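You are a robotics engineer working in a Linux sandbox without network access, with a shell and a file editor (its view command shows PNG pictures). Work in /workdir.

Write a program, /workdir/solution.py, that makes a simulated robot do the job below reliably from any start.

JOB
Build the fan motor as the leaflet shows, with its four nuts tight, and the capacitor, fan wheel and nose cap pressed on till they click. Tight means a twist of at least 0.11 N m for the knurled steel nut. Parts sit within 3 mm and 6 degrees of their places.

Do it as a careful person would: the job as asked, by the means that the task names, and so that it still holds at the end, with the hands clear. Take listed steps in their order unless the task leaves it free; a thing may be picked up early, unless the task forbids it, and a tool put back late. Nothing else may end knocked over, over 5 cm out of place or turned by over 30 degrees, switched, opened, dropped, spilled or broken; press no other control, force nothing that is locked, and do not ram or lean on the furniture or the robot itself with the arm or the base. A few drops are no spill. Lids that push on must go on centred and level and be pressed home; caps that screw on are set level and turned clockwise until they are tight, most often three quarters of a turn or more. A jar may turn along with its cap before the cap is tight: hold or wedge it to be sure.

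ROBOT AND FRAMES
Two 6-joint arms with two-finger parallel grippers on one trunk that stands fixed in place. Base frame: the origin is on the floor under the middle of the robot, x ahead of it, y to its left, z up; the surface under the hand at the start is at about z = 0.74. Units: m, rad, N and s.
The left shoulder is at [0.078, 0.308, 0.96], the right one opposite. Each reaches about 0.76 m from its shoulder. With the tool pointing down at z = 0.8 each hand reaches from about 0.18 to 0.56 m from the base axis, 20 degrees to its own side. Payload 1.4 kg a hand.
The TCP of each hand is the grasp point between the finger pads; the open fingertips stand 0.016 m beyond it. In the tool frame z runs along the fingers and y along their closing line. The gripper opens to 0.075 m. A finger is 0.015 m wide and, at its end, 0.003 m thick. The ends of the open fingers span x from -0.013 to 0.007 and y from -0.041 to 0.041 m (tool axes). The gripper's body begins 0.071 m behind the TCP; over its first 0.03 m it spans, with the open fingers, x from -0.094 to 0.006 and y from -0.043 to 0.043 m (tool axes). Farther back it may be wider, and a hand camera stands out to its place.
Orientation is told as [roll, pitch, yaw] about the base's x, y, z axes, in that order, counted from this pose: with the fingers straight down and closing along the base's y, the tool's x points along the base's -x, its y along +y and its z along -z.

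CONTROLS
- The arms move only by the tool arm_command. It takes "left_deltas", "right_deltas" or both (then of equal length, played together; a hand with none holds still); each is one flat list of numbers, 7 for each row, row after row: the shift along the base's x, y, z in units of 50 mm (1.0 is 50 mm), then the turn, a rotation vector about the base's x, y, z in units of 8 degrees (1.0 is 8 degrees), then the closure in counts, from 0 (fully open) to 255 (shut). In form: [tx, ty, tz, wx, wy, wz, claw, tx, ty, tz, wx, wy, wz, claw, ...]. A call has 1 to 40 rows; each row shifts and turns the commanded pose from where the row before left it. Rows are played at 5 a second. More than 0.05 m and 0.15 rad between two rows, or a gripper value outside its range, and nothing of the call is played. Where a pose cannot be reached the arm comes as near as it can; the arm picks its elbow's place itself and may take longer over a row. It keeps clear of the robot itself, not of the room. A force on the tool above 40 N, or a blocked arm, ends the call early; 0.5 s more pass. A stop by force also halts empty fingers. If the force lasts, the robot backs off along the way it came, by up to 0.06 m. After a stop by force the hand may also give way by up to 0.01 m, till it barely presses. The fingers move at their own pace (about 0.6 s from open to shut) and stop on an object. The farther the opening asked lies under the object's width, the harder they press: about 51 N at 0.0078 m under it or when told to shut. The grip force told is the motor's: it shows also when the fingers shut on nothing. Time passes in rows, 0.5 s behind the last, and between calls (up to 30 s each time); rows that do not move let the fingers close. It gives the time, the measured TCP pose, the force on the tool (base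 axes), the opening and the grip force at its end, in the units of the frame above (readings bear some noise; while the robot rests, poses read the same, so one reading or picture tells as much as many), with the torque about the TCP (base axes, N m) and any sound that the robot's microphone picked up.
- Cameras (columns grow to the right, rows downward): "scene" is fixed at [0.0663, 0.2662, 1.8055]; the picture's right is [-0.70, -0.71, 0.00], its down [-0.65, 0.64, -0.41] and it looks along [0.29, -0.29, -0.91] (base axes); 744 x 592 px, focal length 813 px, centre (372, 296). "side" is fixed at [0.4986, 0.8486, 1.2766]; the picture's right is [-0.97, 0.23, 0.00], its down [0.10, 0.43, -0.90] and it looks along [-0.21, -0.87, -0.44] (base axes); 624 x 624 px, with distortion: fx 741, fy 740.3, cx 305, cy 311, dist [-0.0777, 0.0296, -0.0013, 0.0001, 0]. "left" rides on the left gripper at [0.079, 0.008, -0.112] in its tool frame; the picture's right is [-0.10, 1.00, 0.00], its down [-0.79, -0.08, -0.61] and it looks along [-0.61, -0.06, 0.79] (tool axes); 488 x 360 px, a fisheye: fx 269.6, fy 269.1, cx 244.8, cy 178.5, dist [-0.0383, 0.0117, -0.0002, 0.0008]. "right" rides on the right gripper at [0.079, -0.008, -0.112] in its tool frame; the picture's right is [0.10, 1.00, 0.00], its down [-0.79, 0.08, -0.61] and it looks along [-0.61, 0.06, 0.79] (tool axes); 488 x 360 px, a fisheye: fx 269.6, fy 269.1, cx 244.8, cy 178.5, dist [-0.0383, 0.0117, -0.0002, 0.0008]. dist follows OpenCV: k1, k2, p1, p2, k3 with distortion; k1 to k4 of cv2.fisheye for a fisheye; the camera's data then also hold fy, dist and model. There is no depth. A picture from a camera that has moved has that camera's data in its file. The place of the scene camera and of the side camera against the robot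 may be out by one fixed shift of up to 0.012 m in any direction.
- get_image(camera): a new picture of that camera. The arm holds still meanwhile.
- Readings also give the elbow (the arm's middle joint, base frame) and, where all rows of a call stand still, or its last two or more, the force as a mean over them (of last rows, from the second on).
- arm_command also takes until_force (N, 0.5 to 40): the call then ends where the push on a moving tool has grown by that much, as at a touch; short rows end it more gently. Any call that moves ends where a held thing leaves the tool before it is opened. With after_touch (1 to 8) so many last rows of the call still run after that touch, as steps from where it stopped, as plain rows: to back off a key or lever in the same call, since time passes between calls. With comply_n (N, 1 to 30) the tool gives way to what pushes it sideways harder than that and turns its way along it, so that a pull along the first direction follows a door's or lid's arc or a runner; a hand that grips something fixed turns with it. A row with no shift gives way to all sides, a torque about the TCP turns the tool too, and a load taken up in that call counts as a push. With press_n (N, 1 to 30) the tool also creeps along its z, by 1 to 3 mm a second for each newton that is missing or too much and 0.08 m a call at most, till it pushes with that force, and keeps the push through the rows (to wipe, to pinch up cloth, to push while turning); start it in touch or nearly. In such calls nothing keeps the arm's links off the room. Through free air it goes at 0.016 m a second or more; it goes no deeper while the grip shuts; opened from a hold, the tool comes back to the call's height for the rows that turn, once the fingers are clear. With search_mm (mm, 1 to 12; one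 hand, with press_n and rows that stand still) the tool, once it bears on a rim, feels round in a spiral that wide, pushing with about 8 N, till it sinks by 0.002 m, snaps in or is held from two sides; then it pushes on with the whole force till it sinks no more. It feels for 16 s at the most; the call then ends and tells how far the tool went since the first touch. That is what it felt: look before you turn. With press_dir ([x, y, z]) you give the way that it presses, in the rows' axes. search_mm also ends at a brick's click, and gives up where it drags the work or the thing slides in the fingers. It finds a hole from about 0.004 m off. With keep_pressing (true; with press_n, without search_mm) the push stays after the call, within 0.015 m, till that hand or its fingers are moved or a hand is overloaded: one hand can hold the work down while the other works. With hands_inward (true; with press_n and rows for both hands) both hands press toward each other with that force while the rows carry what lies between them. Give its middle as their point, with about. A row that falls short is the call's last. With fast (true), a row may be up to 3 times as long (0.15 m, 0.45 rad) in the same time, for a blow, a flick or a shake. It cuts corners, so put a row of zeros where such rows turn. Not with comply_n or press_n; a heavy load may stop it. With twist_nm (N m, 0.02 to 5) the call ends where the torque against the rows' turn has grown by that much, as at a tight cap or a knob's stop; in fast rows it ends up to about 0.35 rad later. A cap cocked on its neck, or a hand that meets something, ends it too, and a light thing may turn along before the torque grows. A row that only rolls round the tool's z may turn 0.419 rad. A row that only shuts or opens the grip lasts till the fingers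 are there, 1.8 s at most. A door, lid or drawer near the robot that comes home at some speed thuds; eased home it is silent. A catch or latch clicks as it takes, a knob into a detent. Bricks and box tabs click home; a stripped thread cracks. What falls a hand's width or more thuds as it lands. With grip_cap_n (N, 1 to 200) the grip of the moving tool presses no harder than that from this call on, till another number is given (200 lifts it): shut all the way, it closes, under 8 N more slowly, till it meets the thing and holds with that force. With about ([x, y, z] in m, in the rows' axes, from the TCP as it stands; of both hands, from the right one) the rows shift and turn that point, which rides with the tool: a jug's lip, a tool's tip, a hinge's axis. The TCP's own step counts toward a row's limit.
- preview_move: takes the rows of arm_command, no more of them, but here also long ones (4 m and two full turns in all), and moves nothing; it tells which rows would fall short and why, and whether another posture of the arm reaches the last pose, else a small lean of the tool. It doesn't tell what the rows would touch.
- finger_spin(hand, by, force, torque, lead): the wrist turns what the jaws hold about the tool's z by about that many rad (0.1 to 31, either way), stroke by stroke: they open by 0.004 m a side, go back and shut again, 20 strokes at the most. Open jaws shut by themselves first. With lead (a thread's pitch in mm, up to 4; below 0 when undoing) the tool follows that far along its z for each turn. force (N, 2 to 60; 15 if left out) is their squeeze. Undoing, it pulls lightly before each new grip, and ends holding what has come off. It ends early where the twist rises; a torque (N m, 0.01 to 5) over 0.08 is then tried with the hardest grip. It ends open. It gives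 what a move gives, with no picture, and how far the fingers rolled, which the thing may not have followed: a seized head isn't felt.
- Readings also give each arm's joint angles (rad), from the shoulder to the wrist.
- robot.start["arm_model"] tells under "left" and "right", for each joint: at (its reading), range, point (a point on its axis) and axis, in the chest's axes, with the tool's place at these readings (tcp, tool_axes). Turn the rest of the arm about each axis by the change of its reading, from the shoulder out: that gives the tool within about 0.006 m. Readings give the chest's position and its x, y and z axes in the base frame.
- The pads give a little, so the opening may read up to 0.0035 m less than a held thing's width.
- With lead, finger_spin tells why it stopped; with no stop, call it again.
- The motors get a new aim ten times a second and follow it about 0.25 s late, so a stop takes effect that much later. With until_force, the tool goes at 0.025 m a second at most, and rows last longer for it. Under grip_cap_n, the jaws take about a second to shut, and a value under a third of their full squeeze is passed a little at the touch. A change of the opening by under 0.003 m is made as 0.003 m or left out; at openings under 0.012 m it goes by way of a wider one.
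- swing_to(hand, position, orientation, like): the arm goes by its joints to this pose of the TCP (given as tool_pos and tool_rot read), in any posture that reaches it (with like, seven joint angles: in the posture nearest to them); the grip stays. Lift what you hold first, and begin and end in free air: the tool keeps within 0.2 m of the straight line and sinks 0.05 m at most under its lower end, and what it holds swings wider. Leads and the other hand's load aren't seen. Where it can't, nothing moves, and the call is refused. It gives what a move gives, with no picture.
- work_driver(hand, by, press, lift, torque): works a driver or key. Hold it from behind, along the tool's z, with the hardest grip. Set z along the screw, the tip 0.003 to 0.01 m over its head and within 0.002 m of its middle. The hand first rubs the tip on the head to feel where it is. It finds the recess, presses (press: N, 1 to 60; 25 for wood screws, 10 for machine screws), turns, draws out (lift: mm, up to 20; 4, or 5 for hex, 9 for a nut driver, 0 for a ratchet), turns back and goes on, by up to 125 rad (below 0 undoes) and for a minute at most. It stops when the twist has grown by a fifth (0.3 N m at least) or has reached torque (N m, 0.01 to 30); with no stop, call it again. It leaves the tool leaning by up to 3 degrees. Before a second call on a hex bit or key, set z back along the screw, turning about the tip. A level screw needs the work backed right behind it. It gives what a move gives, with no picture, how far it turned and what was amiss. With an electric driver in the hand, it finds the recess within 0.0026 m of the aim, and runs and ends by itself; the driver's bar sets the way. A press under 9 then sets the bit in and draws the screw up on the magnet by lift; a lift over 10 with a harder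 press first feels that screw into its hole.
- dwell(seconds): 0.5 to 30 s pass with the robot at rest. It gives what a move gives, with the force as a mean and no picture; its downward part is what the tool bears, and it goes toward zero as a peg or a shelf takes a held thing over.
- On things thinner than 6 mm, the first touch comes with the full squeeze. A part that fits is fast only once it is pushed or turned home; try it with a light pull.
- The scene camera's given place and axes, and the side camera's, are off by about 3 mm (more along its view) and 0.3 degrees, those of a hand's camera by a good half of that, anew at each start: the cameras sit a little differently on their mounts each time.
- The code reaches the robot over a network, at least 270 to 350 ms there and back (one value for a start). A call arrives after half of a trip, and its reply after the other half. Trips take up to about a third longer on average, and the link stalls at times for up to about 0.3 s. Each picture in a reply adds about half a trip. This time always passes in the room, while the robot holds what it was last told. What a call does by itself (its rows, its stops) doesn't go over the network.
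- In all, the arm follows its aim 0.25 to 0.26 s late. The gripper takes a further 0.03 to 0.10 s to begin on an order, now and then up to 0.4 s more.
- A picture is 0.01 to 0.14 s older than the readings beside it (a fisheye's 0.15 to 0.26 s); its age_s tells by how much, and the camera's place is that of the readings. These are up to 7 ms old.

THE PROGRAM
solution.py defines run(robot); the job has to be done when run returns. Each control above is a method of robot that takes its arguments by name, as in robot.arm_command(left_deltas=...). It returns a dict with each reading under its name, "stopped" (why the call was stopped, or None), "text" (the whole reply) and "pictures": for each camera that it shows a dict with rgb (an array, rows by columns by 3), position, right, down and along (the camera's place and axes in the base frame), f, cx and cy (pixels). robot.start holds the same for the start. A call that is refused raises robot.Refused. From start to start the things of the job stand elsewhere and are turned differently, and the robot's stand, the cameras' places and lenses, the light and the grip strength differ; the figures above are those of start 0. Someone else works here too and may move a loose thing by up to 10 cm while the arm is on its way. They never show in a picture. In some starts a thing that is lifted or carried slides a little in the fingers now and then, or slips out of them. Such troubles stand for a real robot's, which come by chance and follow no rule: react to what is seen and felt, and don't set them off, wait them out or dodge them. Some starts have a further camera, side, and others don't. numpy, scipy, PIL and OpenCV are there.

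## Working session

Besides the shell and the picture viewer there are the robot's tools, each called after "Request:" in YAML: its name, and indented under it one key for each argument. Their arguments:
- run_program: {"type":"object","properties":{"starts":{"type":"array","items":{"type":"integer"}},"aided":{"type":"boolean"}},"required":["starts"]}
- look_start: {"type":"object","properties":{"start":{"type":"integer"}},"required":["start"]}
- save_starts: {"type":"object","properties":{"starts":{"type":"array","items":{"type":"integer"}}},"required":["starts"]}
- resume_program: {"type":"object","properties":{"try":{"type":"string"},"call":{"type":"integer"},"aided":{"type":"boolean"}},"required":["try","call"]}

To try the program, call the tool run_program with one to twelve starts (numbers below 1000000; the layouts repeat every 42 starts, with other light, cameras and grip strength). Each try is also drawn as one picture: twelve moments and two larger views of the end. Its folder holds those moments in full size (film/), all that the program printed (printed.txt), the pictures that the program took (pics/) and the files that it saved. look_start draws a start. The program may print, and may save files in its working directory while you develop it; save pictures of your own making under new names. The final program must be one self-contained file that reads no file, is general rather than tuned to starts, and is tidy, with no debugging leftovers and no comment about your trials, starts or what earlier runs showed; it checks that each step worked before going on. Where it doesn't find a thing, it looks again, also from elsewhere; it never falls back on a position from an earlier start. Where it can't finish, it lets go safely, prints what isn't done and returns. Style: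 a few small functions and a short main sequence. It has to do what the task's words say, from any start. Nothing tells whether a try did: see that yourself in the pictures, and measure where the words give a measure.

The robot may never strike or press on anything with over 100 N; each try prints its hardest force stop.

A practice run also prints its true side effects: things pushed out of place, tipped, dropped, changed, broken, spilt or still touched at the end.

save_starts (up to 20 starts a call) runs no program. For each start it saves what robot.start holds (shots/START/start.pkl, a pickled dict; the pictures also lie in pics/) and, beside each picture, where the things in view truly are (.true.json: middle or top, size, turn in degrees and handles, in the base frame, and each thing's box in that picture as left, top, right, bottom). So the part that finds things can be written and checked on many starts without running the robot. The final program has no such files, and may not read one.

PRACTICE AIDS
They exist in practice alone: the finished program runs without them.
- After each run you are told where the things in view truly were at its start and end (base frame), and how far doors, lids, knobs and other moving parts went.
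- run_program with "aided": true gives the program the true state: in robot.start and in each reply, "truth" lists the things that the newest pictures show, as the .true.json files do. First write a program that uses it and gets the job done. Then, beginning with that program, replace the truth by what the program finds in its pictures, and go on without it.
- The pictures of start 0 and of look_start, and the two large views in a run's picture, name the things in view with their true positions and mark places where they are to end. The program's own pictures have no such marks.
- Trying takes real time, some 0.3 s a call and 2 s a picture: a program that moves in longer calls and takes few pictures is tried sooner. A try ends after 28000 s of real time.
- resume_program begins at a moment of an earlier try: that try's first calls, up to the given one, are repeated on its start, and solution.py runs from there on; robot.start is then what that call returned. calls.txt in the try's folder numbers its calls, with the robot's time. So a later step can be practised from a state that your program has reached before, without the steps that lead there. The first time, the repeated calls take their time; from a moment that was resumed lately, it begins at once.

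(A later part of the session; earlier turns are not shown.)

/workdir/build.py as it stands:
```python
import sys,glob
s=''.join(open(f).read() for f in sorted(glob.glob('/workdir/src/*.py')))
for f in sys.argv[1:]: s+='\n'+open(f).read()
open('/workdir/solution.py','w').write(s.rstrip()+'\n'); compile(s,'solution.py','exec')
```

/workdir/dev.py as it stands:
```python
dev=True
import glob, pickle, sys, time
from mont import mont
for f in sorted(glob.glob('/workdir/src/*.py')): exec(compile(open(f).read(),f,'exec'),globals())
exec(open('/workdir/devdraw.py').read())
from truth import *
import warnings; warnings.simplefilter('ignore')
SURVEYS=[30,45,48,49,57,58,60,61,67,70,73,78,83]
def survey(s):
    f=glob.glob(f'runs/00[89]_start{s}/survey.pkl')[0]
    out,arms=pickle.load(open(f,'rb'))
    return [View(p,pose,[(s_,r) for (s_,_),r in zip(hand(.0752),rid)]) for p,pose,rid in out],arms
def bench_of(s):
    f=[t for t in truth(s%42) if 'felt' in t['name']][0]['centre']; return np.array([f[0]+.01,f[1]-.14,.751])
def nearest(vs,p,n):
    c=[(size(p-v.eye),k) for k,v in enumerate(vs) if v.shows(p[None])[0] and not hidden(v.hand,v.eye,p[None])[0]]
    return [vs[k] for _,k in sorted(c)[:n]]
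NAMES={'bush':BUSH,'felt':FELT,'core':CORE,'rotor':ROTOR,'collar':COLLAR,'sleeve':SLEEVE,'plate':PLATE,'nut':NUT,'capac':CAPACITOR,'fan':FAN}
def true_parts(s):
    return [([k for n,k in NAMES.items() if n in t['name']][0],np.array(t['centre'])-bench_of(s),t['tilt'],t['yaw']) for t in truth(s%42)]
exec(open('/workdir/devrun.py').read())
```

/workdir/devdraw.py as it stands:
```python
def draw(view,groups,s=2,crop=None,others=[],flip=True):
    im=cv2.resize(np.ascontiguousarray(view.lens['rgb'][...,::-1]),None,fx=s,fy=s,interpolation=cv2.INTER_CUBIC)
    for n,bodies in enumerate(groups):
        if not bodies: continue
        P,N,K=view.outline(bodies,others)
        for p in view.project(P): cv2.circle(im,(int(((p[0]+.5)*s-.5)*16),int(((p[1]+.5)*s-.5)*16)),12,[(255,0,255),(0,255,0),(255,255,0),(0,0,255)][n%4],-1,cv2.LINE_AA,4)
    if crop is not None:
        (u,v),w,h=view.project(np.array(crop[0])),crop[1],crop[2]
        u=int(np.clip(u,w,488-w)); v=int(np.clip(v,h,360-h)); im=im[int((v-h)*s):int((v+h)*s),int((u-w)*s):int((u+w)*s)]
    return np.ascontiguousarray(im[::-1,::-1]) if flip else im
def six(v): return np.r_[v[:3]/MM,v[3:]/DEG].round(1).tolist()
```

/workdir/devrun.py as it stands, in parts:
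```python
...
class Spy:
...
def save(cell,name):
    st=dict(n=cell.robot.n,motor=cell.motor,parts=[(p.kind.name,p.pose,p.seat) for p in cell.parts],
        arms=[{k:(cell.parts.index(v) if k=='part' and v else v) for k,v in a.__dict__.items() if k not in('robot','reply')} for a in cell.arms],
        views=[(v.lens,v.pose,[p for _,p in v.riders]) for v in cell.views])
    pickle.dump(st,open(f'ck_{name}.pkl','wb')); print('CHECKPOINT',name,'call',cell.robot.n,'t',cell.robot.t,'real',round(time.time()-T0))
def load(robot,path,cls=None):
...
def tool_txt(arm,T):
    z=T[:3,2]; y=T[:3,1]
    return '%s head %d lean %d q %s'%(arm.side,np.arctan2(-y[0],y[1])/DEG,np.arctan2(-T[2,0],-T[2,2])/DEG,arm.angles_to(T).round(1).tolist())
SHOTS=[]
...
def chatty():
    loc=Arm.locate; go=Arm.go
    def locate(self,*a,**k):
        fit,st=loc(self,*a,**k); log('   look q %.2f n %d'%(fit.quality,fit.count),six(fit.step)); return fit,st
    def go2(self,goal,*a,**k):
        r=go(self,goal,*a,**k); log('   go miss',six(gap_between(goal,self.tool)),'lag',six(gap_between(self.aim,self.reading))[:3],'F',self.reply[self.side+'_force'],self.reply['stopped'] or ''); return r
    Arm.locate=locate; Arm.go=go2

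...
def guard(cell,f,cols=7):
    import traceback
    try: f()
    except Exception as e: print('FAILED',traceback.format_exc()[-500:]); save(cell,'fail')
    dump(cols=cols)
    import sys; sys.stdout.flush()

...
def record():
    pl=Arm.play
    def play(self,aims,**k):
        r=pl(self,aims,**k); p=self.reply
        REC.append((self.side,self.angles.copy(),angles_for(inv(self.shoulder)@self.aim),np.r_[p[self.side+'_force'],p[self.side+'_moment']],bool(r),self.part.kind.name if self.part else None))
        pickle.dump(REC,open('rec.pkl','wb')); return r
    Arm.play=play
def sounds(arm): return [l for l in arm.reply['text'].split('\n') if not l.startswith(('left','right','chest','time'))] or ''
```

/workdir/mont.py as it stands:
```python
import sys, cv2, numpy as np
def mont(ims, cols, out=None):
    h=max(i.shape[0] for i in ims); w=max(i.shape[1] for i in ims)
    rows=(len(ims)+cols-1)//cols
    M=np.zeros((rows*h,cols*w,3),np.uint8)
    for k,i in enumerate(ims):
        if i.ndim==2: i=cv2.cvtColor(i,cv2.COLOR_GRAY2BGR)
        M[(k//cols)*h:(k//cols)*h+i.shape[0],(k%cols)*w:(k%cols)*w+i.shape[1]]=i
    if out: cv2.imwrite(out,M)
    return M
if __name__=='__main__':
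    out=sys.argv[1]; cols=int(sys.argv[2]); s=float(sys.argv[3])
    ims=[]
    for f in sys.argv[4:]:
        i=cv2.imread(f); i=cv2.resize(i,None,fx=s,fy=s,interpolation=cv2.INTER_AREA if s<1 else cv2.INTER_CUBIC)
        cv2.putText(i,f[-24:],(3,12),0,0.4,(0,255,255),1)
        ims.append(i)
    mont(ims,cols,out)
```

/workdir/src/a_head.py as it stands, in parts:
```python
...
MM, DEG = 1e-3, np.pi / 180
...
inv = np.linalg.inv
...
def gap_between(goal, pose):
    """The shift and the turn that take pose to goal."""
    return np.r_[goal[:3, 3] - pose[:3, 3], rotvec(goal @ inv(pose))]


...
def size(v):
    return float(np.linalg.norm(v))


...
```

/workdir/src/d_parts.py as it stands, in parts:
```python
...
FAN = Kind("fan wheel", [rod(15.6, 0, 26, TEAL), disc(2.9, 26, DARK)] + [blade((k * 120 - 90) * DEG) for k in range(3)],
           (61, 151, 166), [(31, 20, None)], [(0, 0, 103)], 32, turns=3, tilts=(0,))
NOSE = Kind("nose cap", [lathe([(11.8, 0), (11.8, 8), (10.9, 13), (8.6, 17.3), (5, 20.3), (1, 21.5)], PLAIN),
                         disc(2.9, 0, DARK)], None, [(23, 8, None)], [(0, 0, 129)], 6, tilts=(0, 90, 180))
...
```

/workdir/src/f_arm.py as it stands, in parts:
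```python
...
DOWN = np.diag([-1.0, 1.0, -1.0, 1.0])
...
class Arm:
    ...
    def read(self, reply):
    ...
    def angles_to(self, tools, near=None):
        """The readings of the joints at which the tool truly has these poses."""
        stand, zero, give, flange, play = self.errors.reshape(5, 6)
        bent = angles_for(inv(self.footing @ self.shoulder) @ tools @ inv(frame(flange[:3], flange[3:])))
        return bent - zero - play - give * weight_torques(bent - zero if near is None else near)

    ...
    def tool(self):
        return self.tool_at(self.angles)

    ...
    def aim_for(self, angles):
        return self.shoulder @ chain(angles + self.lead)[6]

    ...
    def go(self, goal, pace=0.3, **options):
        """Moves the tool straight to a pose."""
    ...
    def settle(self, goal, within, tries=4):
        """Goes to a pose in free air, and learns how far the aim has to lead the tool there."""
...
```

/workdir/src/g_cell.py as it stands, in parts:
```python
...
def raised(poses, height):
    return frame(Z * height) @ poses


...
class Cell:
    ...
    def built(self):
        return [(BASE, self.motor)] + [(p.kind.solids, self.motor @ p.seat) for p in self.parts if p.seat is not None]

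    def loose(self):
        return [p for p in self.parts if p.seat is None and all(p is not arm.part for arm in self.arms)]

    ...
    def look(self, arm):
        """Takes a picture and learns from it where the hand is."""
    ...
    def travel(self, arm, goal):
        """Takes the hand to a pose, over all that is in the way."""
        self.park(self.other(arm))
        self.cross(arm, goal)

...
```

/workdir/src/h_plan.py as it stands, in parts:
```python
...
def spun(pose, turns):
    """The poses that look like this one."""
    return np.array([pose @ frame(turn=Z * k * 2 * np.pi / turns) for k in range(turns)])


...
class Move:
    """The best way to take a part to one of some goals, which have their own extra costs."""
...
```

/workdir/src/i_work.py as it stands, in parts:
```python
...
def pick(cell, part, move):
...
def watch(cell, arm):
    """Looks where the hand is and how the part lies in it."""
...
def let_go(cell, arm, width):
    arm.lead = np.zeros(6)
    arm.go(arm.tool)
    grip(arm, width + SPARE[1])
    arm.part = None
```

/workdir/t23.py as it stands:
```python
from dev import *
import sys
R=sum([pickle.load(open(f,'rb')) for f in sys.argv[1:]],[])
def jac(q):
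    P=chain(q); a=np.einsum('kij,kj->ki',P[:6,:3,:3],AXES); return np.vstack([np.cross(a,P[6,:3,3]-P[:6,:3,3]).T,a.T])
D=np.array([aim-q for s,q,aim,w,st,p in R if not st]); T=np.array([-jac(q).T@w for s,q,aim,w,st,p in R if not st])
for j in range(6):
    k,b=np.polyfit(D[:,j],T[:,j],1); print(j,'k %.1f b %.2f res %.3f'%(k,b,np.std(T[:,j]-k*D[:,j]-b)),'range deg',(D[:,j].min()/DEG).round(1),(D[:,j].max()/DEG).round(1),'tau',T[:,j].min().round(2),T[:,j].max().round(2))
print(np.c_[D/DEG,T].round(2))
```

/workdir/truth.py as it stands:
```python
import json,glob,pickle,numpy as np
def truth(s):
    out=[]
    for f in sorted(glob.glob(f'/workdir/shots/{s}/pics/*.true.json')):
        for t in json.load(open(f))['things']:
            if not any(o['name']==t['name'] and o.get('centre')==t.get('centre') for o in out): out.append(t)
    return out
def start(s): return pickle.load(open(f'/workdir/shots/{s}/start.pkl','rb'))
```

View /workdir/runs/023_start0/shots.png

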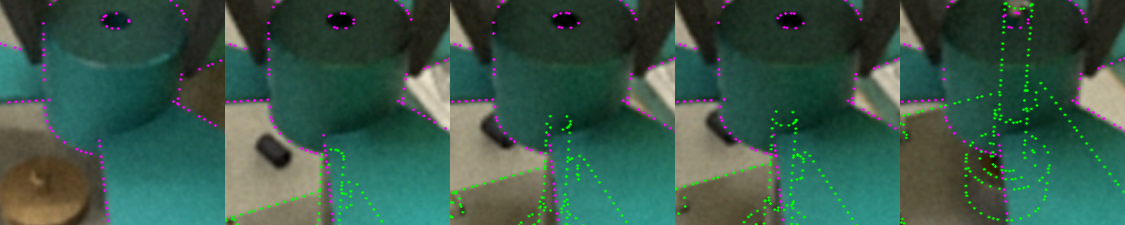

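```bash
cd /workdir && cat > x7.py <<'E'
def run(robot):
    cell=load(robot,'/workdir/runs/023_start0/ck_fandown.pkl'); chatty(); record()
    def f():
        arm=cell.arms[1]; part=arm.part; goal=cell.motor@min(spun(FAN.seats[0],3),key=lambda g:size(gap_between(g,part.pose)[3:]))
        above=lambda h: raised(goal@inv(arm.hold),h)
        for h in range(-6,-40,-3):
            st=arm.play([arm.aim_for(arm.angles_to(above(h*MM)))]*2); print(h,six(gap_between(arm.tool@arm.hold,goal)),arm.reply['right_force'],arm.reply['right_moment'],sounds(arm))
            if st: break
            if h%9==0: watch(cell,arm); print('part off',six(gap_between(part.pose,goal)))
        arm.lead=np.zeros(6); arm.go(arm.tool); watch(cell,arm); print('part off',six(gap_between(part.pose,goal)))
        let_go(cell,arm,.031); part.seat=inv(cell.motor)@goal; arm.go(raised(arm.tool,.03)); cell.look(arm)
        save(cell,'fanon')
    guard(cell,f,5)
E
python3 build.py devdraw.py devrun.py x7.py
```

```text
(no output)
```

Request:
resume_program:
  try: "runs/023_start0"
  call: 579

```text
start 0: the program ran to its end; ended at 1161 s after 19 calls; force stops 1, the hardest at 40 N; side effects: none; picture: runs/024_start0/film.png
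truly, at the start (base frame, m): bronze bush middle [0.39, 0.113, 0.759], turned -14.0 degrees; oil felt ring middle [0.429, 0.13, 0.762], turned -90.0 degrees; wound motor core middle [0.461, 0.219, 0.769], turned -161.0 degrees; motor rotor middle [0.268, 0.05, 0.813], turned -2.0 degrees; red shaft collar middle [0.534, 0.065, 0.757], turned -142.0 degrees; black stud sleeve middle [0.376, 0.287, 0.76], turned 177.0 degrees; black stud sleeve middle [0.388, 0.188, 0.76], turned 121.0 degrees; black stud sleeve middle [0.528, 0.22, 0.76], turned -109.0 degrees; black stud sleeve middle [0.345, -0.114, 0.76], turned 4.0 degrees; bearing plate middle [0.499, -0.18, 0.769], turned -90.0 degrees; knurled steel nut middle [0.439, -0.163, 0.758], turned -180.0 degrees; knurled steel nut middle [0.338, -0.192, 0.758], turned -153.0 degrees; knurled steel nut middle [0.339, -0.277, 0.758], turned -167.0 degrees; knurled steel nut middle [0.345, -0.323, 0.758], turned 122.0 degrees; black run capacitor middle [0.262, -0.001, 0.758], turned -169.0 degrees; teal fan wheel middle [0.455, -0.332, 0.77], turned 81.0 degrees
truly, at the end (base frame, m): wound motor core middle [0.438, -0.008, 0.796], turned 90.0 degrees; motor rotor middle [0.439, -0.009, 0.825], turned 10.0 degrees; black stud sleeve middle [0.418, 0.021, 0.814], turned 115.0 degrees; black stud sleeve middle [0.419, -0.039, 0.814], turned -92.0 degrees; black stud sleeve middle [0.469, 0.119, 0.757], turned 17.0 degrees; bearing plate middle [0.439, -0.009, 0.831], turned -89.0 degrees; knurled steel nut middle [0.439, -0.163, 0.758], turned -180.0 degrees; knurled steel nut middle [0.418, -0.039, 0.834], turned -178.0 degrees; knurled steel nut middle [0.339, -0.277, 0.758], turned -167.0 degrees; knurled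 steel nut middle [0.345, -0.323, 0.758], turned 122.0 degrees; black run capacitor middle [0.262, -0.001, 0.758], turned -141.0 degrees; teal fan wheel middle [0.433, -0.005, 0.868], turned 149.0 degrees; white nose cap middle [0.304, -0.405, 0.761], turned -141.0 degrees; motor bracket middle [0.439, -0.026, 0.792], turned -90.0 degrees; grey job board middle [0.399, -0.02, 0.753], turned -90.0 degrees; fan motor leaflet middle [0.667, -0.02, 0.873], turned -90.0 degrees
-6 [0.2, 0.6, 0.7, 0.2, -0.5, 0.1] [1.3, 0.5, 15.3] [-0.26, 0.42, -0.03] 
-9 [0.5, 0.9, -0.5, 0.4, -0.4, 0.2] [-5.2, -5.1, 15.6] [-0.13, 0.27, 0.03] 
part off [0.7, 1.3, 0.4, 0.1, -0.3, 0.1]
-12 [0.1, 1.4, -1.1, 0.6, -0.6, 0.1] [-1.0, -1.3, 21.6] [-0.22, 0.46, 0.0] ['heard: snap']
-15 [0.2, 1.2, -2.0, 0.7, -0.6, 0.1] [-2.4, -1.5, 24.2] [-0.21, 0.46, 0.03] 
-18 [-0.6, 1.2, -4.3, 0.7, -0.6, 0.1] [-3.9, -3.7, 26.8] [-0.23, 0.44, 0.04] 
part off [0.7, 2.1, -1.2, -0.1, -0.1, -0.0]
-21 [-1.1, 1.4, -7.2, 1.0, -0.2, 0.1] [-4.2, -4.8, 27.5] [-0.13, 0.47, 0.05] 
-24 [-2.0, 1.0, -8.8, 1.2, -0.2, 0.1] [-4.9, -5.6, 30.5] [-0.14, 0.43, 0.02] 
-27 [-2.0, 0.9, -9.5, 1.3, -0.1, 0.1] [-5.8, -5.8, 34.0] [-0.1, 0.43, 0.06] 
part off [-2.5, 0.1, -9.3, -1.0, 1.2, -0.1]
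-30 [-2.0, 1.7, -12.1, 1.5, 0.0, -0.1] [-6.2, -7.5, 36.6] [-0.09, 0.45, 0.08] 
-33 [0.3, 4.0, -2.7, 2.4, -0.6, -0.1] [-3.1, -4.2, 15.7] [0.03, 0.16, 0.04] ['stops so far: 1, the hardest at 40 N', 'stopped in row 2 (right hand): the force on the tool passed its limit at 40 N (the readings are from after the stop); the commanded pose is now the measured one']
part off [1.7, 2.2, -0.3, -0.3, 0.8, -0.5]
CHECKPOINT fanon call 598 t 1160.0 real 138
```

```bash
cd /workdir
cat > x7.py <<'E'
def run(robot):
    cell=load(robot,'/workdir/runs/024_start0/ck_fanon.pkl'); chatty(); record()
    def f():
        part=[p for p in cell.loose() if p.kind is NOSE][0]
        goals=spun(NOSE.seats[0],24)
        m=Move(cell,part,cell.motor@goals); arm=m.arm; goal=cell.motor@goals[m.goal]
        print('%.1f'%m.cost,tool_txt(m.arm,part.pose@inv(m.hold)),'->',tool_txt(m.arm,goal@inv(m.hold)))
        pick(cell,part,m)
        above=lambda h: raised(goal@inv(arm.hold),h)
        cell.travel(arm,above(.022)); watch(cell,arm)
        arm.settle(above(.012),MM); watch(cell,arm)
        arm.settle(above(.009),.4*MM); watch(cell,arm)
        print('part off',six(gap_between(part.pose,goal)))
        save(cell,'nosehover')
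        for h in range(6,-26,-2):
            st=arm.play([arm.aim_for(arm.angles_to(above(h*MM)))]*2); print(h,six(gap_between(arm.tool@arm.hold,goal)),arm.reply['right_force'],sounds(arm))
            if h==0: watch(cell,arm); save(cell,'nosedown')
            if st or sounds(arm): break
        print(list(arm.reply))
        arm.lead=np.zeros(6); arm.go(arm.tool); watch(cell,arm); print('part off',six(gap_between(part.pose,goal)))
        let_go(cell,arm,.023); part.seat=inv(cell.motor)@goal; arm.go(raised(arm.tool,.03)); v=cell.look(arm)
        SHOTS.append(draw(v,[cell.built()],2.5,(goal[:3,3],45,45),[]))
        save(cell,'noseon')
    guard(cell,f,4)
E
python3 build.py devdraw.py devrun.py x7.py
```

```text
(no output)
```

Request:
resume_program:
  try: "runs/024_start0"
  call: 598

```text
start 0: the program ran to its end; ended at 1217 s after 35 calls; force stops 1, the hardest at 40 N; side effects: none; picture: runs/025_start0/film.png
truly, at the start (base frame, m): bronze bush middle [0.39, 0.113, 0.759], turned -14.0 degrees; oil felt ring middle [0.429, 0.13, 0.762], turned -90.0 degrees; wound motor core middle [0.461, 0.219, 0.769], turned -161.0 degrees; motor rotor middle [0.268, 0.05, 0.813], turned -2.0 degrees; red shaft collar middle [0.534, 0.065, 0.757], turned -142.0 degrees; black stud sleeve middle [0.376, 0.287, 0.76], turned 177.0 degrees; black stud sleeve middle [0.388, 0.188, 0.76], turned 121.0 degrees; black stud sleeve middle [0.528, 0.22, 0.76], turned -109.0 degrees; black stud sleeve middle [0.345, -0.114, 0.76], turned 4.0 degrees; bearing plate middle [0.499, -0.18, 0.769], turned -90.0 degrees; knurled steel nut middle [0.439, -0.163, 0.758], turned -180.0 degrees; knurled steel nut middle [0.338, -0.192, 0.758],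 turned -153.0 degrees; knurled steel nut middle [0.339, -0.277, 0.758], turned -167.0 degrees; knurled steel nut middle [0.345, -0.323, 0.758], turned 122.0 degrees; black run capacitor middle [0.262, -0.001, 0.758], turned -169.0 degrees; teal fan wheel middle [0.455, -0.332, 0.77], turned 81.0 degrees
truly, at the end (base frame, m): wound motor core middle [0.438, -0.008, 0.796], turned 90.0 degrees; motor rotor middle [0.439, -0.009, 0.825], turned 15.0 degrees; black stud sleeve middle [0.418, 0.021, 0.814], turned 115.0 degrees; black stud sleeve middle [0.419, -0.039, 0.814], turned -92.0 degrees; black stud sleeve middle [0.469, 0.119, 0.757], turned 17.0 degrees; bearing plate middle [0.439, -0.009, 0.831], turned -89.0 degrees; knurled steel nut middle [0.439, -0.163, 0.758], turned -180.0 degrees; knurled steel nut middle [0.418, -0.039, 0.834], turned -178.0 degrees; knurled steel nut middle [0.339, -0.277, 0.758], turned -167.0 degrees; knurled steel nut middle [0.345, -0.323, 0.758], turned 122.0 degrees; black run capacitor middle [0.262, -0.001, 0.758], turned -141.0 degrees; teal fan wheel middle [0.432, -0.006, 0.868], turned 154.0 degrees; white nose cap middle [0.443, -0.004, 0.895], turned -52.0 degrees; motor bracket middle [0.439, -0.026, 0.792], turned -90.0 degrees; grey job board middle [0.399, -0.02, 0.753], turned -90.0 degrees; fan motor leaflet middle [0.667, -0.02, 0.873], turned -90.0 degrees
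2.7 right head -45 lean 19 q [-0.4, 0.2, 1.0, 0.0, -0.2, 0.4] -> right head 44 lean 19 q [0.7, 0.6, -0.3, 0.8, 0.0, -0.1]
part off [-0.0, -0.4, 7.1, -0.0, 0.0, -0.1]
CHECKPOINT nosehover call 626 t 1206.6 real 108
6 [1.5, 2.1, 7.9, 0.2, -0.3, 0.1] [-5.3, -3.5, -1.1] ['stops so far: 1, the hardest at 40 N']
['stopped', 'text', 'time', 'left_tool_pos', 'left_tool_rot', 'left_force', 'left_moment', 'left_finger_gap', 'left_grip_force', 'left_joint angles', 'left_elbow', 'right_tool_pos', 'right_tool_rot', 'right_force', 'right_moment', 'right_finger_gap', 'right_grip_force', 'right_joint angles', 'right_elbow', "right joints allow a turn about the tool's z of", 'chest position', 'chest axes', 'stops so far', 'pictures']
part off [3.3, 2.3, 6.3, 0.3, -0.6, 0.1]
CHECKPOINT noseon call 633 t 1216.6 real 127
```

```bash
cd /workdir && cat x2.py x3.py; for r in 012 013 014 015; do echo == $r; diff <(tail -32 runs/${r}_start0/solution.py) /dev/null | tail -22; tail -c 1800 runs/${r}_start0/printed.txt; done
```

```text
def run(robot):
    cell=load(robot,'/workdir/runs/010_start0/ck_survey.pkl'); chatty()
    try:
        kind=BUSH; part=[p for p in cell.loose() if p.kind is kind][0]; seat=kind.seats[0]
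        goals=spun(raised(seat,kind.drop),kind.turns); m=Move(cell,part,goals); arm=m.arm
        pick(cell,part,m); goal=spun(seat,kind.turns)[m.goal]
        cell.travel(arm,raised(goal@inv(arm.hold),kind.depth+.012)); watch(cell,arm)
        for h in (kind.depth+.003,kind.depth+.003,kind.depth-.002,kind.drop):
            print('h',h); arm.settle(raised(goal@inv(arm.hold),h),tries=8); watch(cell,arm); print('part off',six(gap_between(part.pose,goal)))
        grip(arm,m.width+SPARE[1]); arm.part=None; part.seat=goal
        arm.go(raised(arm.tool,.03)); v=cell.look(arm); SHOTS.append(draw(v,[cell.built()],3,(part.middle,60,60),[]))
        save(cell,'bush')
    finally: dump()
def run(robot):
    cell=load(robot,'/workdir/runs/011_start0/ck_bush.pkl'); arm=cell.arms[0]; R=cell.robot
    arm.go(raised(arm.tool,.012)); A=arm.aim; rng=np.random.default_rng(1)
    side=unit(np.cross(Z,A[:3,3]-arm.shoulder[:3,3])); out=np.cross(side,Z)
    for name,path in (('z8 2rows',[Z*8,Z*8,Z*4,0*Z]),('z8 5rows',[Z*8]+[Z*8*(1-k/5) for k in range(6)]),('z8 side4',[(Z*8+side*4)*k for k in (1,1,.66,.33,0)]),
         ('z8 side4 in4',[(Z*8+side*4-out*4)*k for k in (1,1,.66,.33,0)]),('z4 side3',[(Z*4+side*3)*k for k in (1,1,.5,0)]),
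         ('dither',[(side+out+Z*.5)*4*(-.7)**k for k in range(8)]+[Z*0])):
        E=[];V=[]
        for k in range(7):
            G=frame(rng.uniform(-1,1,3)*MM)@A
            arm.play([frame(p*MM)@G for p in path]); E.append((arm.reading-G)[:3,3])
            v=arm.view(); f,_=arm.locate(v,[(BENCH,np.eye(4))]+cell.built(),[p.body for p in cell.loose()]); V.append(gap_between(f.motion@np.eye(4)@arm.tool,arm.tool)[:3])
        E=np.array(E)[1:]*1000; V=np.array(V)[1:]*1000; B=np.c_[out,side,Z]
        print(name,'read mean',(E@B).mean(0).round(2),'sd',(E@B).std(0).round(2),'vision mean',(V@B).mean(0).round(2),'sd',(V@B).std(0).round(2),'true sd',((E-V)@B).std(0).round(2))
== 012
<     def locate(self,*a,**k):
<         fit,st=loc(self,*a,**k); print('   look q %.2f n %d'%(fit.quality,fit.count),six(fit.step)); return fit,st
<     def go2(self,goal,*a,**k):
<         r=go(self,goal,*a,**k); print('   go miss',six(gap_between(goal,self.tool)),'lag',six(gap_between(self.aim,self.reading))[:3],'F',self.reply[self.side+'_force'],self.reply['stopped'] or ''); return r
<     Arm.locate=locate; Arm.go=go2
< 
< def run(robot):
<     cell=load(robot,'/workdir/runs/011_start0/ck_bush.pkl'); arm=cell.arms[0]; R=cell.robot; L=[]
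<     arm.go(raised(arm.tool,.03))
<     r=R.get_image(camera='left'); print(list(r.keys()))
<     def note(tag): L.append((tag,R.t,angles_for(inv(arm.shoulder)@arm.aim),arm.angles.copy(),arm.aim.copy(),arm.reading.copy(),np.array(arm.reply['left_joint angles']),arm.reply['left_force']))
<     def step(d,n=1):
<         arm.play([frame(np.array(d)*MM*(k+1)/n)@arm.aim for k in range(n)]); note('m')
<         arm.read(R.dwell(seconds=.5)); note('d')
<     note('s')
<     for k in range(3): arm.read(R.dwell(seconds=1)); note('d')
<     for ax in (Z,X,Y):
<         for sg,n in ((1,5),(-1,10),(1,5)):
<             for k in range(n): step(ax*sg*.7)
<     for ax in (Z,X,Y):
<         for sg in (1,-1,-1,1): step(ax*sg*8,2)
<     pickle.dump(L,open('L.pkl','wb'))
['stopped', 'text', 'taken', 'pictures']
== 013
< def chatty():
<     loc=Arm.locate; go=Arm.go
<     def locate(self,*a,**k):
<         fit,st=loc(self,*a,**k); print('   look q %.2f n %d'%(fit.quality,fit.count),six(fit.step)); return fit,st
<     def go2(self,goal,*a,**k):
<         r=go(self,goal,*a,**k); print('   go miss',six(gap_between(goal,self.tool)),'lag',six(gap_between(self.aim,self.reading))[:3],'F',self.reply[self.side+'_force'],self.reply['stopped'] or ''); return r
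<     Arm.locate=locate; Arm.go=go2
< 
< def run(robot):
<     cell=load(robot,'/workdir/runs/011_start0/ck_bush.pkl'); arm=cell.arms[0]; R=cell.robot
<     arm.go(raised(arm.tool,.012)); A=arm.aim; rng=np.random.default_rng(1)
<     side=unit(np.cross(Z,A[:3,3]-arm.shoulder[:3,3])); out=np.cross(side,Z)
<     for name,path in (('z8 2rows',[Z*8,Z*8,Z*4,0*Z]),('z8 5rows',[Z*8]+[Z*8*(1-k/5) for k in range(6)]),('z8 side4',[(Z*8+side*4)*k for k in (1,1,.66,.33,0)]),
<          ('z8 side4 in4',[(Z*8+side*4-out*4)*k for k in (1,1,.66,.33,0)]),('z4 side3',[(Z*4+side*3)*k for k in (1,1,.5,0)]),
<          ('dither',[(side+out+Z*.5)*4*(-.7)**k for k in range(8)]+[Z*0])):
<         E=[];V=[]
<         for k in range(7):
<             G=frame(rng.uniform(-1,1,3)*MM)@A
<             arm.play([frame(p*MM)@G for p in path]); E.append((arm.reading-G)[:3,3])
<             v=arm.view(); f,_=arm.locate(v,[(BENCH,np.eye(4))]+cell.built(),[p.body for p in cell.loose()]); V.append(gap_between(f.motion@np.eye(4)@arm.tool,arm.tool)[:3])
<         E=np.array(E)[1:]*1000; V=np.array(V)[1:]*1000; B=np.c_[out,side,Z]
<         print(name,'read mean',(E@B).mean(0).round(2),'sd',(E@B).std(0).round(2),'vision mean',(V@B).mean(0).round(2),'sd',(V@B).std(0).round(2),'true sd',((E-V)@B).std(0).round(2))
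z8 2rows read mean [-0.78  0.39  0.95] sd [0.43 0.29 0.55] vision mean [-0.74 -1.12 -0.32] sd [0.08 0.42 0.11] true sd [0.43 0.19 0.59]
z8 5rows read mean [-0.7   0.35  1.13] sd [0.58 0.24 0.81] vision mean [-0.7  -0.27 -0.36] sd [0.09 0.65 0.1 ] true sd [0.54 0.53 0.82]
z8 side4 read mean [-1.2   0.9   1.45] sd [0.82 0.37 0.53] vision mean [-0.65 -1.27 -0.09] sd [0.2  0.15 0.38] true sd [0.77 0.33 0.56]
z8 side4 in4 read mean [-2.01  0.76  1.7 ] sd [0.57 0.21 0.33] vision mean [-0.73 -1.1  -0.34] sd [0.09 0.09 0.09] true sd [0.58 0.24 0.36]
z4 side3 read mean [-0.4   0.81  2.2 ] sd [0.39 0.19 0.76] vision mean [-0.61 -0.91  0.14] sd [0.27 0.2  0.28] true sd [0.55 0.27 0.82]
dither read mean [-0.65  0.52  1.72] sd [0.45 0.35 0.84] vision mean [-0.73 -0.54  0.14] sd [0.07 0.29 0.18] true sd [0.48 0.19 0.88]
== 014
<     def go2(self,goal,*a,**k):
<         r=go(self,goal,*a,**k); print('   go miss',six(gap_between(goal,self.tool)),'lag',six(gap_between(self.aim,self.reading))[:3],'F',self.reply[self.side+'_force'],self.reply['stopped'] or ''); return r
<     Arm.locate=locate; Arm.go=go2
< 
< def do_part(cell,kind,k=0,off=np.zeros(3),seat=None):
<     print('=====',kind.name)
<     part=[p for p in cell.loose() if p.kind is kind][0]; seat=kind.seats[k] if seat is None else seat
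<     goals=spun(seat,kind.turns); m=Move(cell,part,raised(cell.motor@goals,kind.drop)); arm=m.arm; goal=goals[m.goal]
<     print('%.1f'%m.cost,tool_txt(m.arm,part.pose@inv(m.hold)),'->',tool_txt(m.arm,goal@inv(m.hold)))
<     pick(cell,part,m); insert(cell,arm,cell.motor@goal,off)
<     let_go(cell,arm,m.width); part.seat=goal
<     arm.go(raised(arm.tool,.025)); v=cell.look(arm); part.pose=cell.motor@goal
<     f=Fit([v],[part.body],spread(1,1.5,2,2),part.middle,[b for b in cell.built() if b[1] is not None and b[0] is not kind.solids]); print('seated q %.2f'%f.quality,f.count,six(f.step))
<     SHOTS.append(draw(v,[cell.built()],3,(part.middle,60,60),[]))
<     save(cell,kind.name.split()[-1]+str(k))
< 
< def run(robot):
<     cell=load(robot,'/workdir/runs/011_start0/ck_bush.pkl'); chatty()
<     [p for p in cell.parts if p.kind is BUSH][0].seat[2,3]=.010
<     try:
<         do_part(cell,FELT); do_part(cell,CORE); do_part(cell,ROTOR)
<     finally: dump(cols=7); print(' '*3000)
                                                                                                                                                                                                                                                                                                                                                                                                                                                                                                                                                                                                                                                                                                                                                                                                                                                                                                                                    
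Traceback (most recent call last):
  File "solution.py", line 1054, in run
    do_part(cell,FELT); do_part(cell,CORE); do_part(cell,ROTOR)
    ~~~~~~~^^^^^^^^^^^
  File "solution.py", line 1043, in do_part
    pick(cell,part,m); insert(cell,arm,cell.motor@goal,off)
                       ~~~~~~^^^^^^^^^^^^^^^^^^^^^^^^^^^^^^
  File "solution.py", line 952, in insert
    cell.travel(arm, above(kind.depth + 0.015))
    ~~~~~~~~~~~^^^^^^^^^^^^^^^^^^^^^^^^^^^^^^^^
  File "solution.py", line 760, in travel
    self.cross(arm, goal)
    ~~~~~~~~~~^^^^^^^^^^^
  File "solution.py", line 778, in cross
    raise Trouble("there is no free way")
<run_path>.Trouble: there is no free way
== 015
< def do_part(cell,kind,k=0,off=np.zeros(3),seat=None):
<     print('=====',kind.name)
<     part=[p for p in cell.loose() if p.kind is kind][0]; seat=kind.seats[k] if seat is None else seat
<     goals=spun(seat,kind.turns); m=Move(cell,part,raised(cell.motor@goals,kind.drop)); arm=m.arm; goal=goals[m.goal]
<     print('%.1f'%m.cost,tool_txt(m.arm,part.pose@inv(m.hold)),'->',tool_txt(m.arm,goal@inv(m.hold)))
<     pick(cell,part,m); insert(cell,arm,cell.motor@goal,off)
<     let_go(cell,arm,m.width); part.seat=goal
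<     arm.go(raised(arm.tool,.025)); v=cell.look(arm); part.pose=cell.motor@goal
<     f=Fit([v],[part.body],spread(1,1.5,2,2),part.middle,[b for b in cell.built() if b[1] is not None and b[0] is not kind.solids]); print('seated q %.2f'%f.quality,f.count,six(f.step))
<     SHOTS.append(draw(v,[cell.built()],3,(part.middle,60,60),[]))
<     save(cell,kind.name.split()[-1]+str(k))
< 
< def quiet_end():
<     import sys; sys.stdout.flush()
<     print('.\n'*1200)
< 
< def run(robot):
<     cell=load(robot,'/workdir/runs/011_start0/ck_bush.pkl'); chatty()
<     [p for p in cell.parts if p.kind is BUSH][0].seat[2,3]=.010
<     try:
<         do_part(cell,FELT); do_part(cell,CORE); do_part(cell,ROTOR)
<     finally: dump(cols=7)
 [-2.5, 2.4, 1.9] 
   go miss [-0.0, 0.3, 0.3, -0.1, -0.2, -0.1] lag [0.7, 0.2, 0.9] F [-1.5, 1.2, 1.2] 
   look q 0.37 n 616 [-0.3, 0.4, 0.2, -0.1, -0.1, 0.1]
refit felt ring q 0.71 n 323 [-0.1, 0.1, 0.2, 0.0, 0.1, -0.1]
   go miss [0.7, -0.0, -0.0, -0.1, -0.2, -0.1] lag [1.5, -0.0, 0.8] F [0.2, 0.3, 1.7] 
   look q 0.34 n 628 [-0.2, -0.2, 0.3, -0.1, -0.1, 0.0]
refit felt ring q 0.72 n 416 [-0.0, -0.0, 0.1, -0.0, 0.1, 0.1]
gap 27.6 force 5.1
   look q 0.34 n 646 [0.3, 0.8, 0.3, -0.1, -0.1, 0.1]
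refit felt ring q 0.55 n 78 [-0.4, 0.4, -0.1, -0.1, -0.1, 0.0]
hold off plan [0.1, -0.2, -0.9, -0.1, -0.3, -0.6]
   go miss [-0.5, 0.9, 0.2, -0.2, 0.1, 0.2] lag [0.7, 0.8, 1.0] F [3.2, -3.7, -3.0] 
   go miss [-0.8, 0.6, -0.1, -0.3, 0.0, 0.2] lag [0.3, 0.5, 0.7] F [0.4, 0.3, -3.3] 
   look q 0.37 n 681 [0.1, 0.2, 0.7, -0.1, -0.0, 0.1]
refit felt ring q 0.44 n 78 [-0.1, 0.4, -0.2, -0.3, -0.0, 0.1]
Traceback (most recent call last):
  File "solution.py", line 1062, in run
    do_part(cell,FELT); do_part(cell,CORE); do_part(cell,ROTOR)
    ~~~~~~~^^^^^^^^^^^
  File "solution.py", line 1047, in do_part
    pick(cell,part,m); insert(cell,arm,cell.motor@goal,off)
                       ~~~~~~^^^^^^^^^^^^^^^^^^^^^^^^^^^^^^
  File "solution.py", line 956, in insert
    cell.travel(arm, above(kind.depth + 0.015))
    ~~~~~~~~~~~^^^^^^^^^^^^^^^^^^^^^^^^^^^^^^^^
  File "solution.py", line 760, in travel
    self.cross(arm, goal)
    ~~~~~~~~~~^^^^^^^^^^^
  File "solution.py", line 778, in cross
    raise Trouble("there is no free way")
<run_path>.Trouble: there is no free way
```

```bash
cd /workdir && cat > t24.py <<'E'
from dev import *
import matplotlib
E
python3 -c "import matplotlib" 2>&1; cat > t24.py <<'E'
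from dev import *
L=pickle.load(open('runs/012_start0/L.pkl','rb'))
A=np.array([l[2] for l in L if l[0]!='m'])/DEG; Q=np.array([l[3] for l in L if l[0]!='m'])/DEG
print(Q[0].round(1))
im=np.full((700,1200,3),255,np.uint8)
for j in range(5):
    a=A[:,j]-A[0,j]; q=Q[:,j]-A[0,j]; s=25
    for y,c in ((a,(255,0,0)),(q,(0,0,255)),):
        pts=np.c_[20+np.arange(len(y))*15,70+140*j-np.clip(y,-2.7,2.7)*s].astype(np.int32); cv2.polylines(im,[pts],False,c,1,cv2.LINE_AA)
        for p in pts: cv2.circle(im,tuple(map(int,p)),2,c,-1)
cv2.imwrite('v/a.png',im)
R=pickle.load(open('runs/023_start0/rec.pkl','rb'))+pickle.load(open('runs/025_start0/rec.pkl','rb'))
for (s0,q0,a0,*_),(s,q,a,w,st,p) in zip(R,R[1:]):
    if size(a-a0)>.003: print(((a-a0)/DEG).round(1)[:5],((a-q)/DEG).round(2)[:5],p or '')
E
python3 t24.py | head -50
```

```text
Traceback (most recent call last):
  File "<string>", line 1, in <module>
    import matplotlib
ModuleNotFoundError: No module named 'matplotlib'
[-39.   42.2 -13.3  40.8  -4.3   4.1]
[-0.  -3.2 -3.2  6.2 -0. ] [ 0.12 -0.06 -0.23  0.44 -0.06] 
[-48.4   6.2   1.9   6.2  14.6] [-0.26  0.47 -0.36  0.12  0.46] 
[-0.1  2.7  0.8 -3.   0. ] [-0.08  0.38 -0.21  0.02 -0.05] 
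[-0.   0.1 -0.1  0.  -0. ] [-0.11  0.43 -0.5   0.33 -0.07] 
[-0.1  1.7  0.7 -2.5  0.1] [-0.22  0.25  0.06 -0.18  0.11] 
[ 0.1 -1.5 -1.   2.7 -0.1] [-0.09 -0.15 -0.31  0.4   0.04] fan wheel
[ 0.  -1.7 -1.   2.8 -0. ] [-0.16 -0.22 -0.1   0.31  0.02] fan wheel
[-0.  -0.2 -0.   0.2  0. ] [-0.16 -0.26 -0.04  0.4   0.03] fan wheel
[ 44.8   8.9 -43.3  33.4   5.4] [-0.    0.44 -0.46  0.33 -0.04] fan wheel
[ 0.1  0.2  1.8 -1.7 -0.4] [ 0.1   0.17  0.17 -0.47 -0.36] fan wheel
[ 0.2  0.2  0.3 -0.7 -0.3] [ 0.13  0.38 -0.28 -0.2  -0.45] fan wheel
[ 0.1  0.1 -0.2  0.  -0.1] [ 0.12  0.44 -0.39 -0.17 -0.54] fan wheel
[ 0.   0.1 -0.1  0.  -0.1] [ 0.09  0.48 -0.61  0.   -0.59] fan wheel
[ 0.1  0.1  0.4 -0.5 -0.1] [ 0.02  0.32 -0.08 -0.34 -0.32] fan wheel
[-0.1 -0.   0.1 -0.1  0.1] [-0.07  0.29  0.01 -0.4  -0.26] fan wheel
[ 0.  -0.1  0.8 -0.8  0. ] [-0.04  0.16 -0.32 -0.06 -0.14] fan wheel
[-0.   0.1  0.8 -0.9 -0. ] [-0.09  0.18 -0.34 -0.06 -0.08] fan wheel
[ 0.   0.1  0.8 -0.9 -0. ] [-0.07  0.34 -0.62  0.16 -0.13] fan wheel
[ 0.   0.1  0.8 -0.9 -0. ] [-0.04  0.38 -0.64  0.2  -0.13] fan wheel
[ 0.   0.1  0.7 -0.9 -0. ] [-0.11  0.29 -0.25 -0.11 -0.1 ] fan wheel
[-0.   0.1  0.7 -0.8 -0. ] [-0.11  0.33 -0.13 -0.27 -0.11] fan wheel
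[ 0.   0.1  0.7 -0.8 -0. ] [-0.12  0.31 -0.03 -0.37 -0.15] fan wheel
[ 0.   0.2  0.7 -0.8 -0. ] [-0.14  0.39 -0.08 -0.38 -0.1 ] fan wheel
[ 0.   0.2  0.7 -0.8 -0. ] [-0.05  0.49  0.   -0.57 -0.13] fan wheel
[-0.   0.2  0.6 -0.8 -0. ] [-0.13  0.72  0.23 -0.92 -0.17] fan wheel
[-1.1 -7.1  5.  -4.2  3.5] [ 0.01 -0.83 -1.33  1.14 -0.01] 
[-58.7 -26.5  61.9 -26.9 -19.2] [ 1.13 -1.99 -0.03  1.09 -1.09] 
[-0.1  4.4  1.8 -6.2 -0. ] [ 0.87 -2.52 -0.07  1.68 -0.78] 
[ 0.7 -2.  -0.1  1.3 -0.6] [ 1.01 -2.81  0.04  1.88 -0.96] 
[ 0.1 -0.3  0.   0.2 -0.1] [ 1.01 -2.76 -0.01  2.05 -1.08] 
[ 0.1 -0.2  0.   0.2 -0.1] [ 1.22 -2.78  0.07  2.01 -1.16] 
[ 0.2  2.8  1.  -3.8 -0.2] [ 1.43 -2.7   0.32  1.44 -1.46] 
[-0.1 -3.  -0.7  3.6  0.1] [ 1.19 -2.8  -0.19  2.17 -1.22] nose cap
[ 0.  -2.9 -1.2  4.1 -0. ] [ 1.34 -2.58 -0.59  2.47 -1.26] nose cap
[ 0.1  0.  -0.3  0.3 -0. ] [ 1.22 -2.65 -0.47  2.56 -1.22] nose cap
[ 60.7  31.7 -76.6  43.2  10.8] [-0.05 -0.23 -1.41  0.57  0.29] nose cap
[-0.3  0.1  2.2 -2.1 -0.1] [-0.04 -0.3  -0.97 -0.    0.21] nose cap
[-0.9  1.9 -0.5 -1.8  1.1] [ 0.04 -0.56 -1.07  0.12  0.23] nose cap
[-0.   0.1 -0.1 -0.1  0.1] [ 0.02 -0.86 -0.47 -0.15  0.39] nose cap
[-0.2 -0.1  0.8 -0.8  0.2] [ 0.16 -0.73 -1.16  0.51  0.12] nose cap
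[ 0.1  0.  -0.2  0.1 -0. ] [ 0.18 -0.73 -1.23  0.56  0.14] nose cap
[ 0.   0.  -0.1  0.1 -0. ] [ 0.15 -0.72 -1.33  0.65  0.15] nose cap
[ 0.1  0.1  0.3 -0.4  0. ] [ 0.04 -0.95 -0.51  0.43  0.18] nose cap
[-0.   1.   0.5 -0.4 -0.2] [ 0.05 -0.2  -0.29  0.5  -0.02] nose cap
[-0.1  0.2  0.3 -0.5  0. ] [-0.08  0.09 -0.35  0.45  0.12] nose cap
[-0.1 -0.6 -6.1  6.3 -0.1] [-0.08 -0.58 -1.38  1.04 -0.13] 
```

```bash
cd /workdir
python3 t23.py runs/024_start0/rec.pkl | head -17
cat > x7.py <<'E'
def sync(arm):
    aim=arm.reading
    arm.read(arm.robot.swing_to(hand=arm.side,position=aim[:3,3].tolist(),orientation=Rotation.from_matrix(aim[:3,:3]@DOWN[:3,:3]).as_euler('xyz').tolist())); arm.aim=aim; arm.lead=np.zeros(6)
def run(robot):
    cell=load(robot,'/workdir/runs/025_start0/ck_nosehover.pkl'); chatty(); record()
    def f():
        arm=cell.arms[1]; part=arm.part; goal=cell.motor@min(spun(NOSE.seats[0],24),key=lambda g:size(gap_between(g,part.pose)[3:]))
        above=lambda h: raised(goal@inv(arm.hold),h)
        arm.go(above(.02)); sync(arm)
        def aims(*hs): return [arm.aim_for(arm.angles_to(above(h*MM))) for h in hs]
        for k,path in enumerate([(17,17,13,9)]*4+[(17,17,15,13,11,9)]*4+[(17,17,16,15,14,13,12,11,10,9)]*4):
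            arm.play(aims(*path)); m=gap_between(arm.tool,above(.009)); print(len(path),six(m)[:3])
            arm.lead=arm.lead+(arm.angles_to(above(.009))-arm.angles)*(1 if k==0 else .3)
            if k<2: watch(cell,arm)
        arm.play(aims(17,17,15,13,11,9,7,5,3)); print('dive',six(gap_between(arm.tool,above(0)))[:3]); watch(cell,arm); save(cell,'nosedown')
        for h in range(1,-26,-2):
            st=arm.play(aims(h,h)); print(h,six(gap_between(arm.tool@arm.hold,goal)),arm.reply['right_force'],arm.reply.get('heard',''))
            if st or 'heard' in arm.reply['text']: break
        arm.lead=np.zeros(6); arm.go(arm.tool); watch(cell,arm); print('part off',six(gap_between(part.pose,goal)))
        let_go(cell,arm,.023); part.seat=inv(cell.motor)@goal; arm.go(raised(arm.tool,.03)); v=cell.look(arm)
        SHOTS.append(draw(v,[cell.built()],2.5,(goal[:3,3],45,45),[]))
        save(cell,'noseon')
    guard(cell,f,5)
E
python3 build.py devdraw.py devrun.py x7.py
```

```text
0 k 74.7 b 0.38 res 0.205 range deg -0.2 0.1 tau -0.18 0.88
1 k 258.0 b 3.09 res 1.878 range deg -0.8 2.5 tau -1.5 15.59
2 k 201.9 b 3.65 res 1.847 range deg -1.5 0.8 tau -1.06 8.34
3 k -4.0 b -0.11 res 0.431 range deg -2.1 1.2 tau -1.11 0.71
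4 k 8.6 b -0.01 res 0.077 range deg -1.4 0.0 tau -0.24 0.12
5 k -2.7 b -0.05 res 0.036 range deg -0.1 0.7 tau -0.12 0.01
[[-0.19  0.96  0.38 -0.96 -0.13  0.7   0.23  6.64  4.56  0.71  0.01 -0.03]
 [-0.13  1.03  0.66 -1.27 -0.3   0.74  0.34  6.38  2.42 -1.11  0.03 -0.08]
 [-0.16  1.48  0.55 -1.2  -0.35  0.57  0.19  9.33  5.7   0.44 -0.09 -0.06]
 [-0.12  1.63  0.67 -1.54 -0.38  0.59 -0.18 10.44  6.16  0.32 -0.24 -0.08]
 [-0.19  1.81  0.57 -1.61 -0.36  0.53  0.19 11.43  6.21 -0.12 -0.09 -0.06]
 [-0.01  1.89  0.8  -1.71 -0.89  0.58  0.5  11.67  6.23 -0.12 -0.13 -0.09]
 [ 0.03  2.3   0.16 -1.58 -1.07  0.49  0.62 12.96  6.87 -0.11 -0.09 -0.11]
 [ 0.09  2.42  0.43 -2.09 -1.2   0.55  0.39 14.51  7.71 -0.06 -0.23 -0.11]
 [ 0.14  2.52  0.62 -2.12 -1.41  0.25  0.88 15.59  8.34  0.21 -0.22 -0.09]
 [ 0.02 -0.03  0.07 -0.03 -0.01  0.01  0.23  5.98  2.66 -0.44 -0.13 -0.12]
 [-0.01 -0.01  0.02  0.    0.01 -0.01  0.47  6.52  3.14 -0.28 -0.03 -0.04]
```

Request:
resume_program:
  try: "runs/025_start0"
  call: 626

```text
start 0: the program ran to its end; ended at 1255 s after 27 calls; force stops 0; side effects: none; picture: runs/026_start0/film.png
truly, at the start (base frame, m): bronze bush middle [0.39, 0.113, 0.759], turned -14.0 degrees; oil felt ring middle [0.429, 0.13, 0.762], turned -90.0 degrees; wound motor core middle [0.461, 0.219, 0.769], turned -161.0 degrees; motor rotor middle [0.268, 0.05, 0.813], turned -2.0 degrees; red shaft collar middle [0.534, 0.065, 0.757], turned -142.0 degrees; black stud sleeve middle [0.376, 0.287, 0.76], turned 177.0 degrees; black stud sleeve middle [0.388, 0.188, 0.76], turned 121.0 degrees; black stud sleeve middle [0.528, 0.22, 0.76], turned -109.0 degrees; black stud sleeve middle [0.345, -0.114, 0.76], turned 4.0 degrees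; bearing plate middle [0.499, -0.18, 0.769], turned -90.0 degrees; knurled steel nut middle [0.439, -0.163, 0.758], turned -180.0 degrees; knurled steel nut middle [0.338, -0.192, 0.758], turned -153.0 degrees; knurled steel nut middle [0.339, -0.277, 0.758], turned -167.0 degrees; knurled steel nut middle [0.345, -0.323, 0.758], turned 122.0 degrees; black run capacitor middle [0.262, -0.001, 0.758], turned -169.0 degrees; teal fan wheel middle [0.455, -0.332, 0.77], turned 81.0 degrees
truly, at the end (base frame, m): wound motor core middle [0.438, -0.008, 0.796], turned 90.0 degrees; motor rotor middle [0.439, -0.009, 0.825], turned 14.0 degrees; black stud sleeve middle [0.418, 0.021, 0.814], turned 115.0 degrees; black stud sleeve middle [0.419, -0.039, 0.814], turned -92.0 degrees; black stud sleeve middle [0.469, 0.119, 0.757], turned 17.0 degrees; bearing plate middle [0.439, -0.009, 0.831], turned -89.0 degrees; knurled steel nut middle [0.439, -0.163, 0.758], turned -180.0 degrees; knurled steel nut middle [0.418, -0.039, 0.834], turned -178.0 degrees; knurled steel nut middle [0.339, -0.277, 0.758], turned -167.0 degrees; knurled steel nut middle [0.345, -0.323, 0.758], turned 122.0 degrees; black run capacitor middle [0.262, -0.001, 0.758], turned -141.0 degrees; teal fan wheel middle [0.432, -0.005, 0.868], turned 154.0 degrees; white nose cap middle [0.439, -0.009, 0.891], turned -51.0 degrees; motor bracket middle [0.439, -0.026, 0.792], turned -90.0 degrees; grey job board middle [0.399, -0.02, 0.753], turned -90.0 degrees; fan motor leaflet middle [0.667, -0.02, 0.873], turned -90.0 degrees
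4 [-0.7, -0.7, 1.5]
4 [0.5, -0.5, -0.3]
4 [0.8, 0.1, 0.3]
4 [-0.3, 0.7, -0.7]
6 [-0.4, -0.2, -0.2]
6 [-0.3, -0.5, -0.4]
6 [-0.3, 0.5, 0.1]
6 [1.0, -0.7, 0.0]
10 [-0.6, -0.7, -1.5]
10 [0.2, -0.9, -0.8]
10 [-0.3, -0.7, -0.8]
10 [0.2, -0.3, -0.4]
dive [0.4, 0.4, 2.7]
CHECKPOINT nosedown call 644 t 1242.2 real 93
1 [0.3, -0.1, 2.2, 0.2, -0.2, -0.0] [2.4, 1.5, 3.1] 
-1 [1.3, 0.7, 1.5, 0.4, -0.5, -0.0] [4.7, 3.0, 6.8] 
-3 [0.5, 0.6, 0.2, 0.4, -0.3, 0.1] [2.3, 2.2, 6.8] snap
part off [0.4, 0.5, 1.1, 0.6, -0.1, -0.0]
CHECKPOINT noseon call 653 t 1253.8 real 121
```

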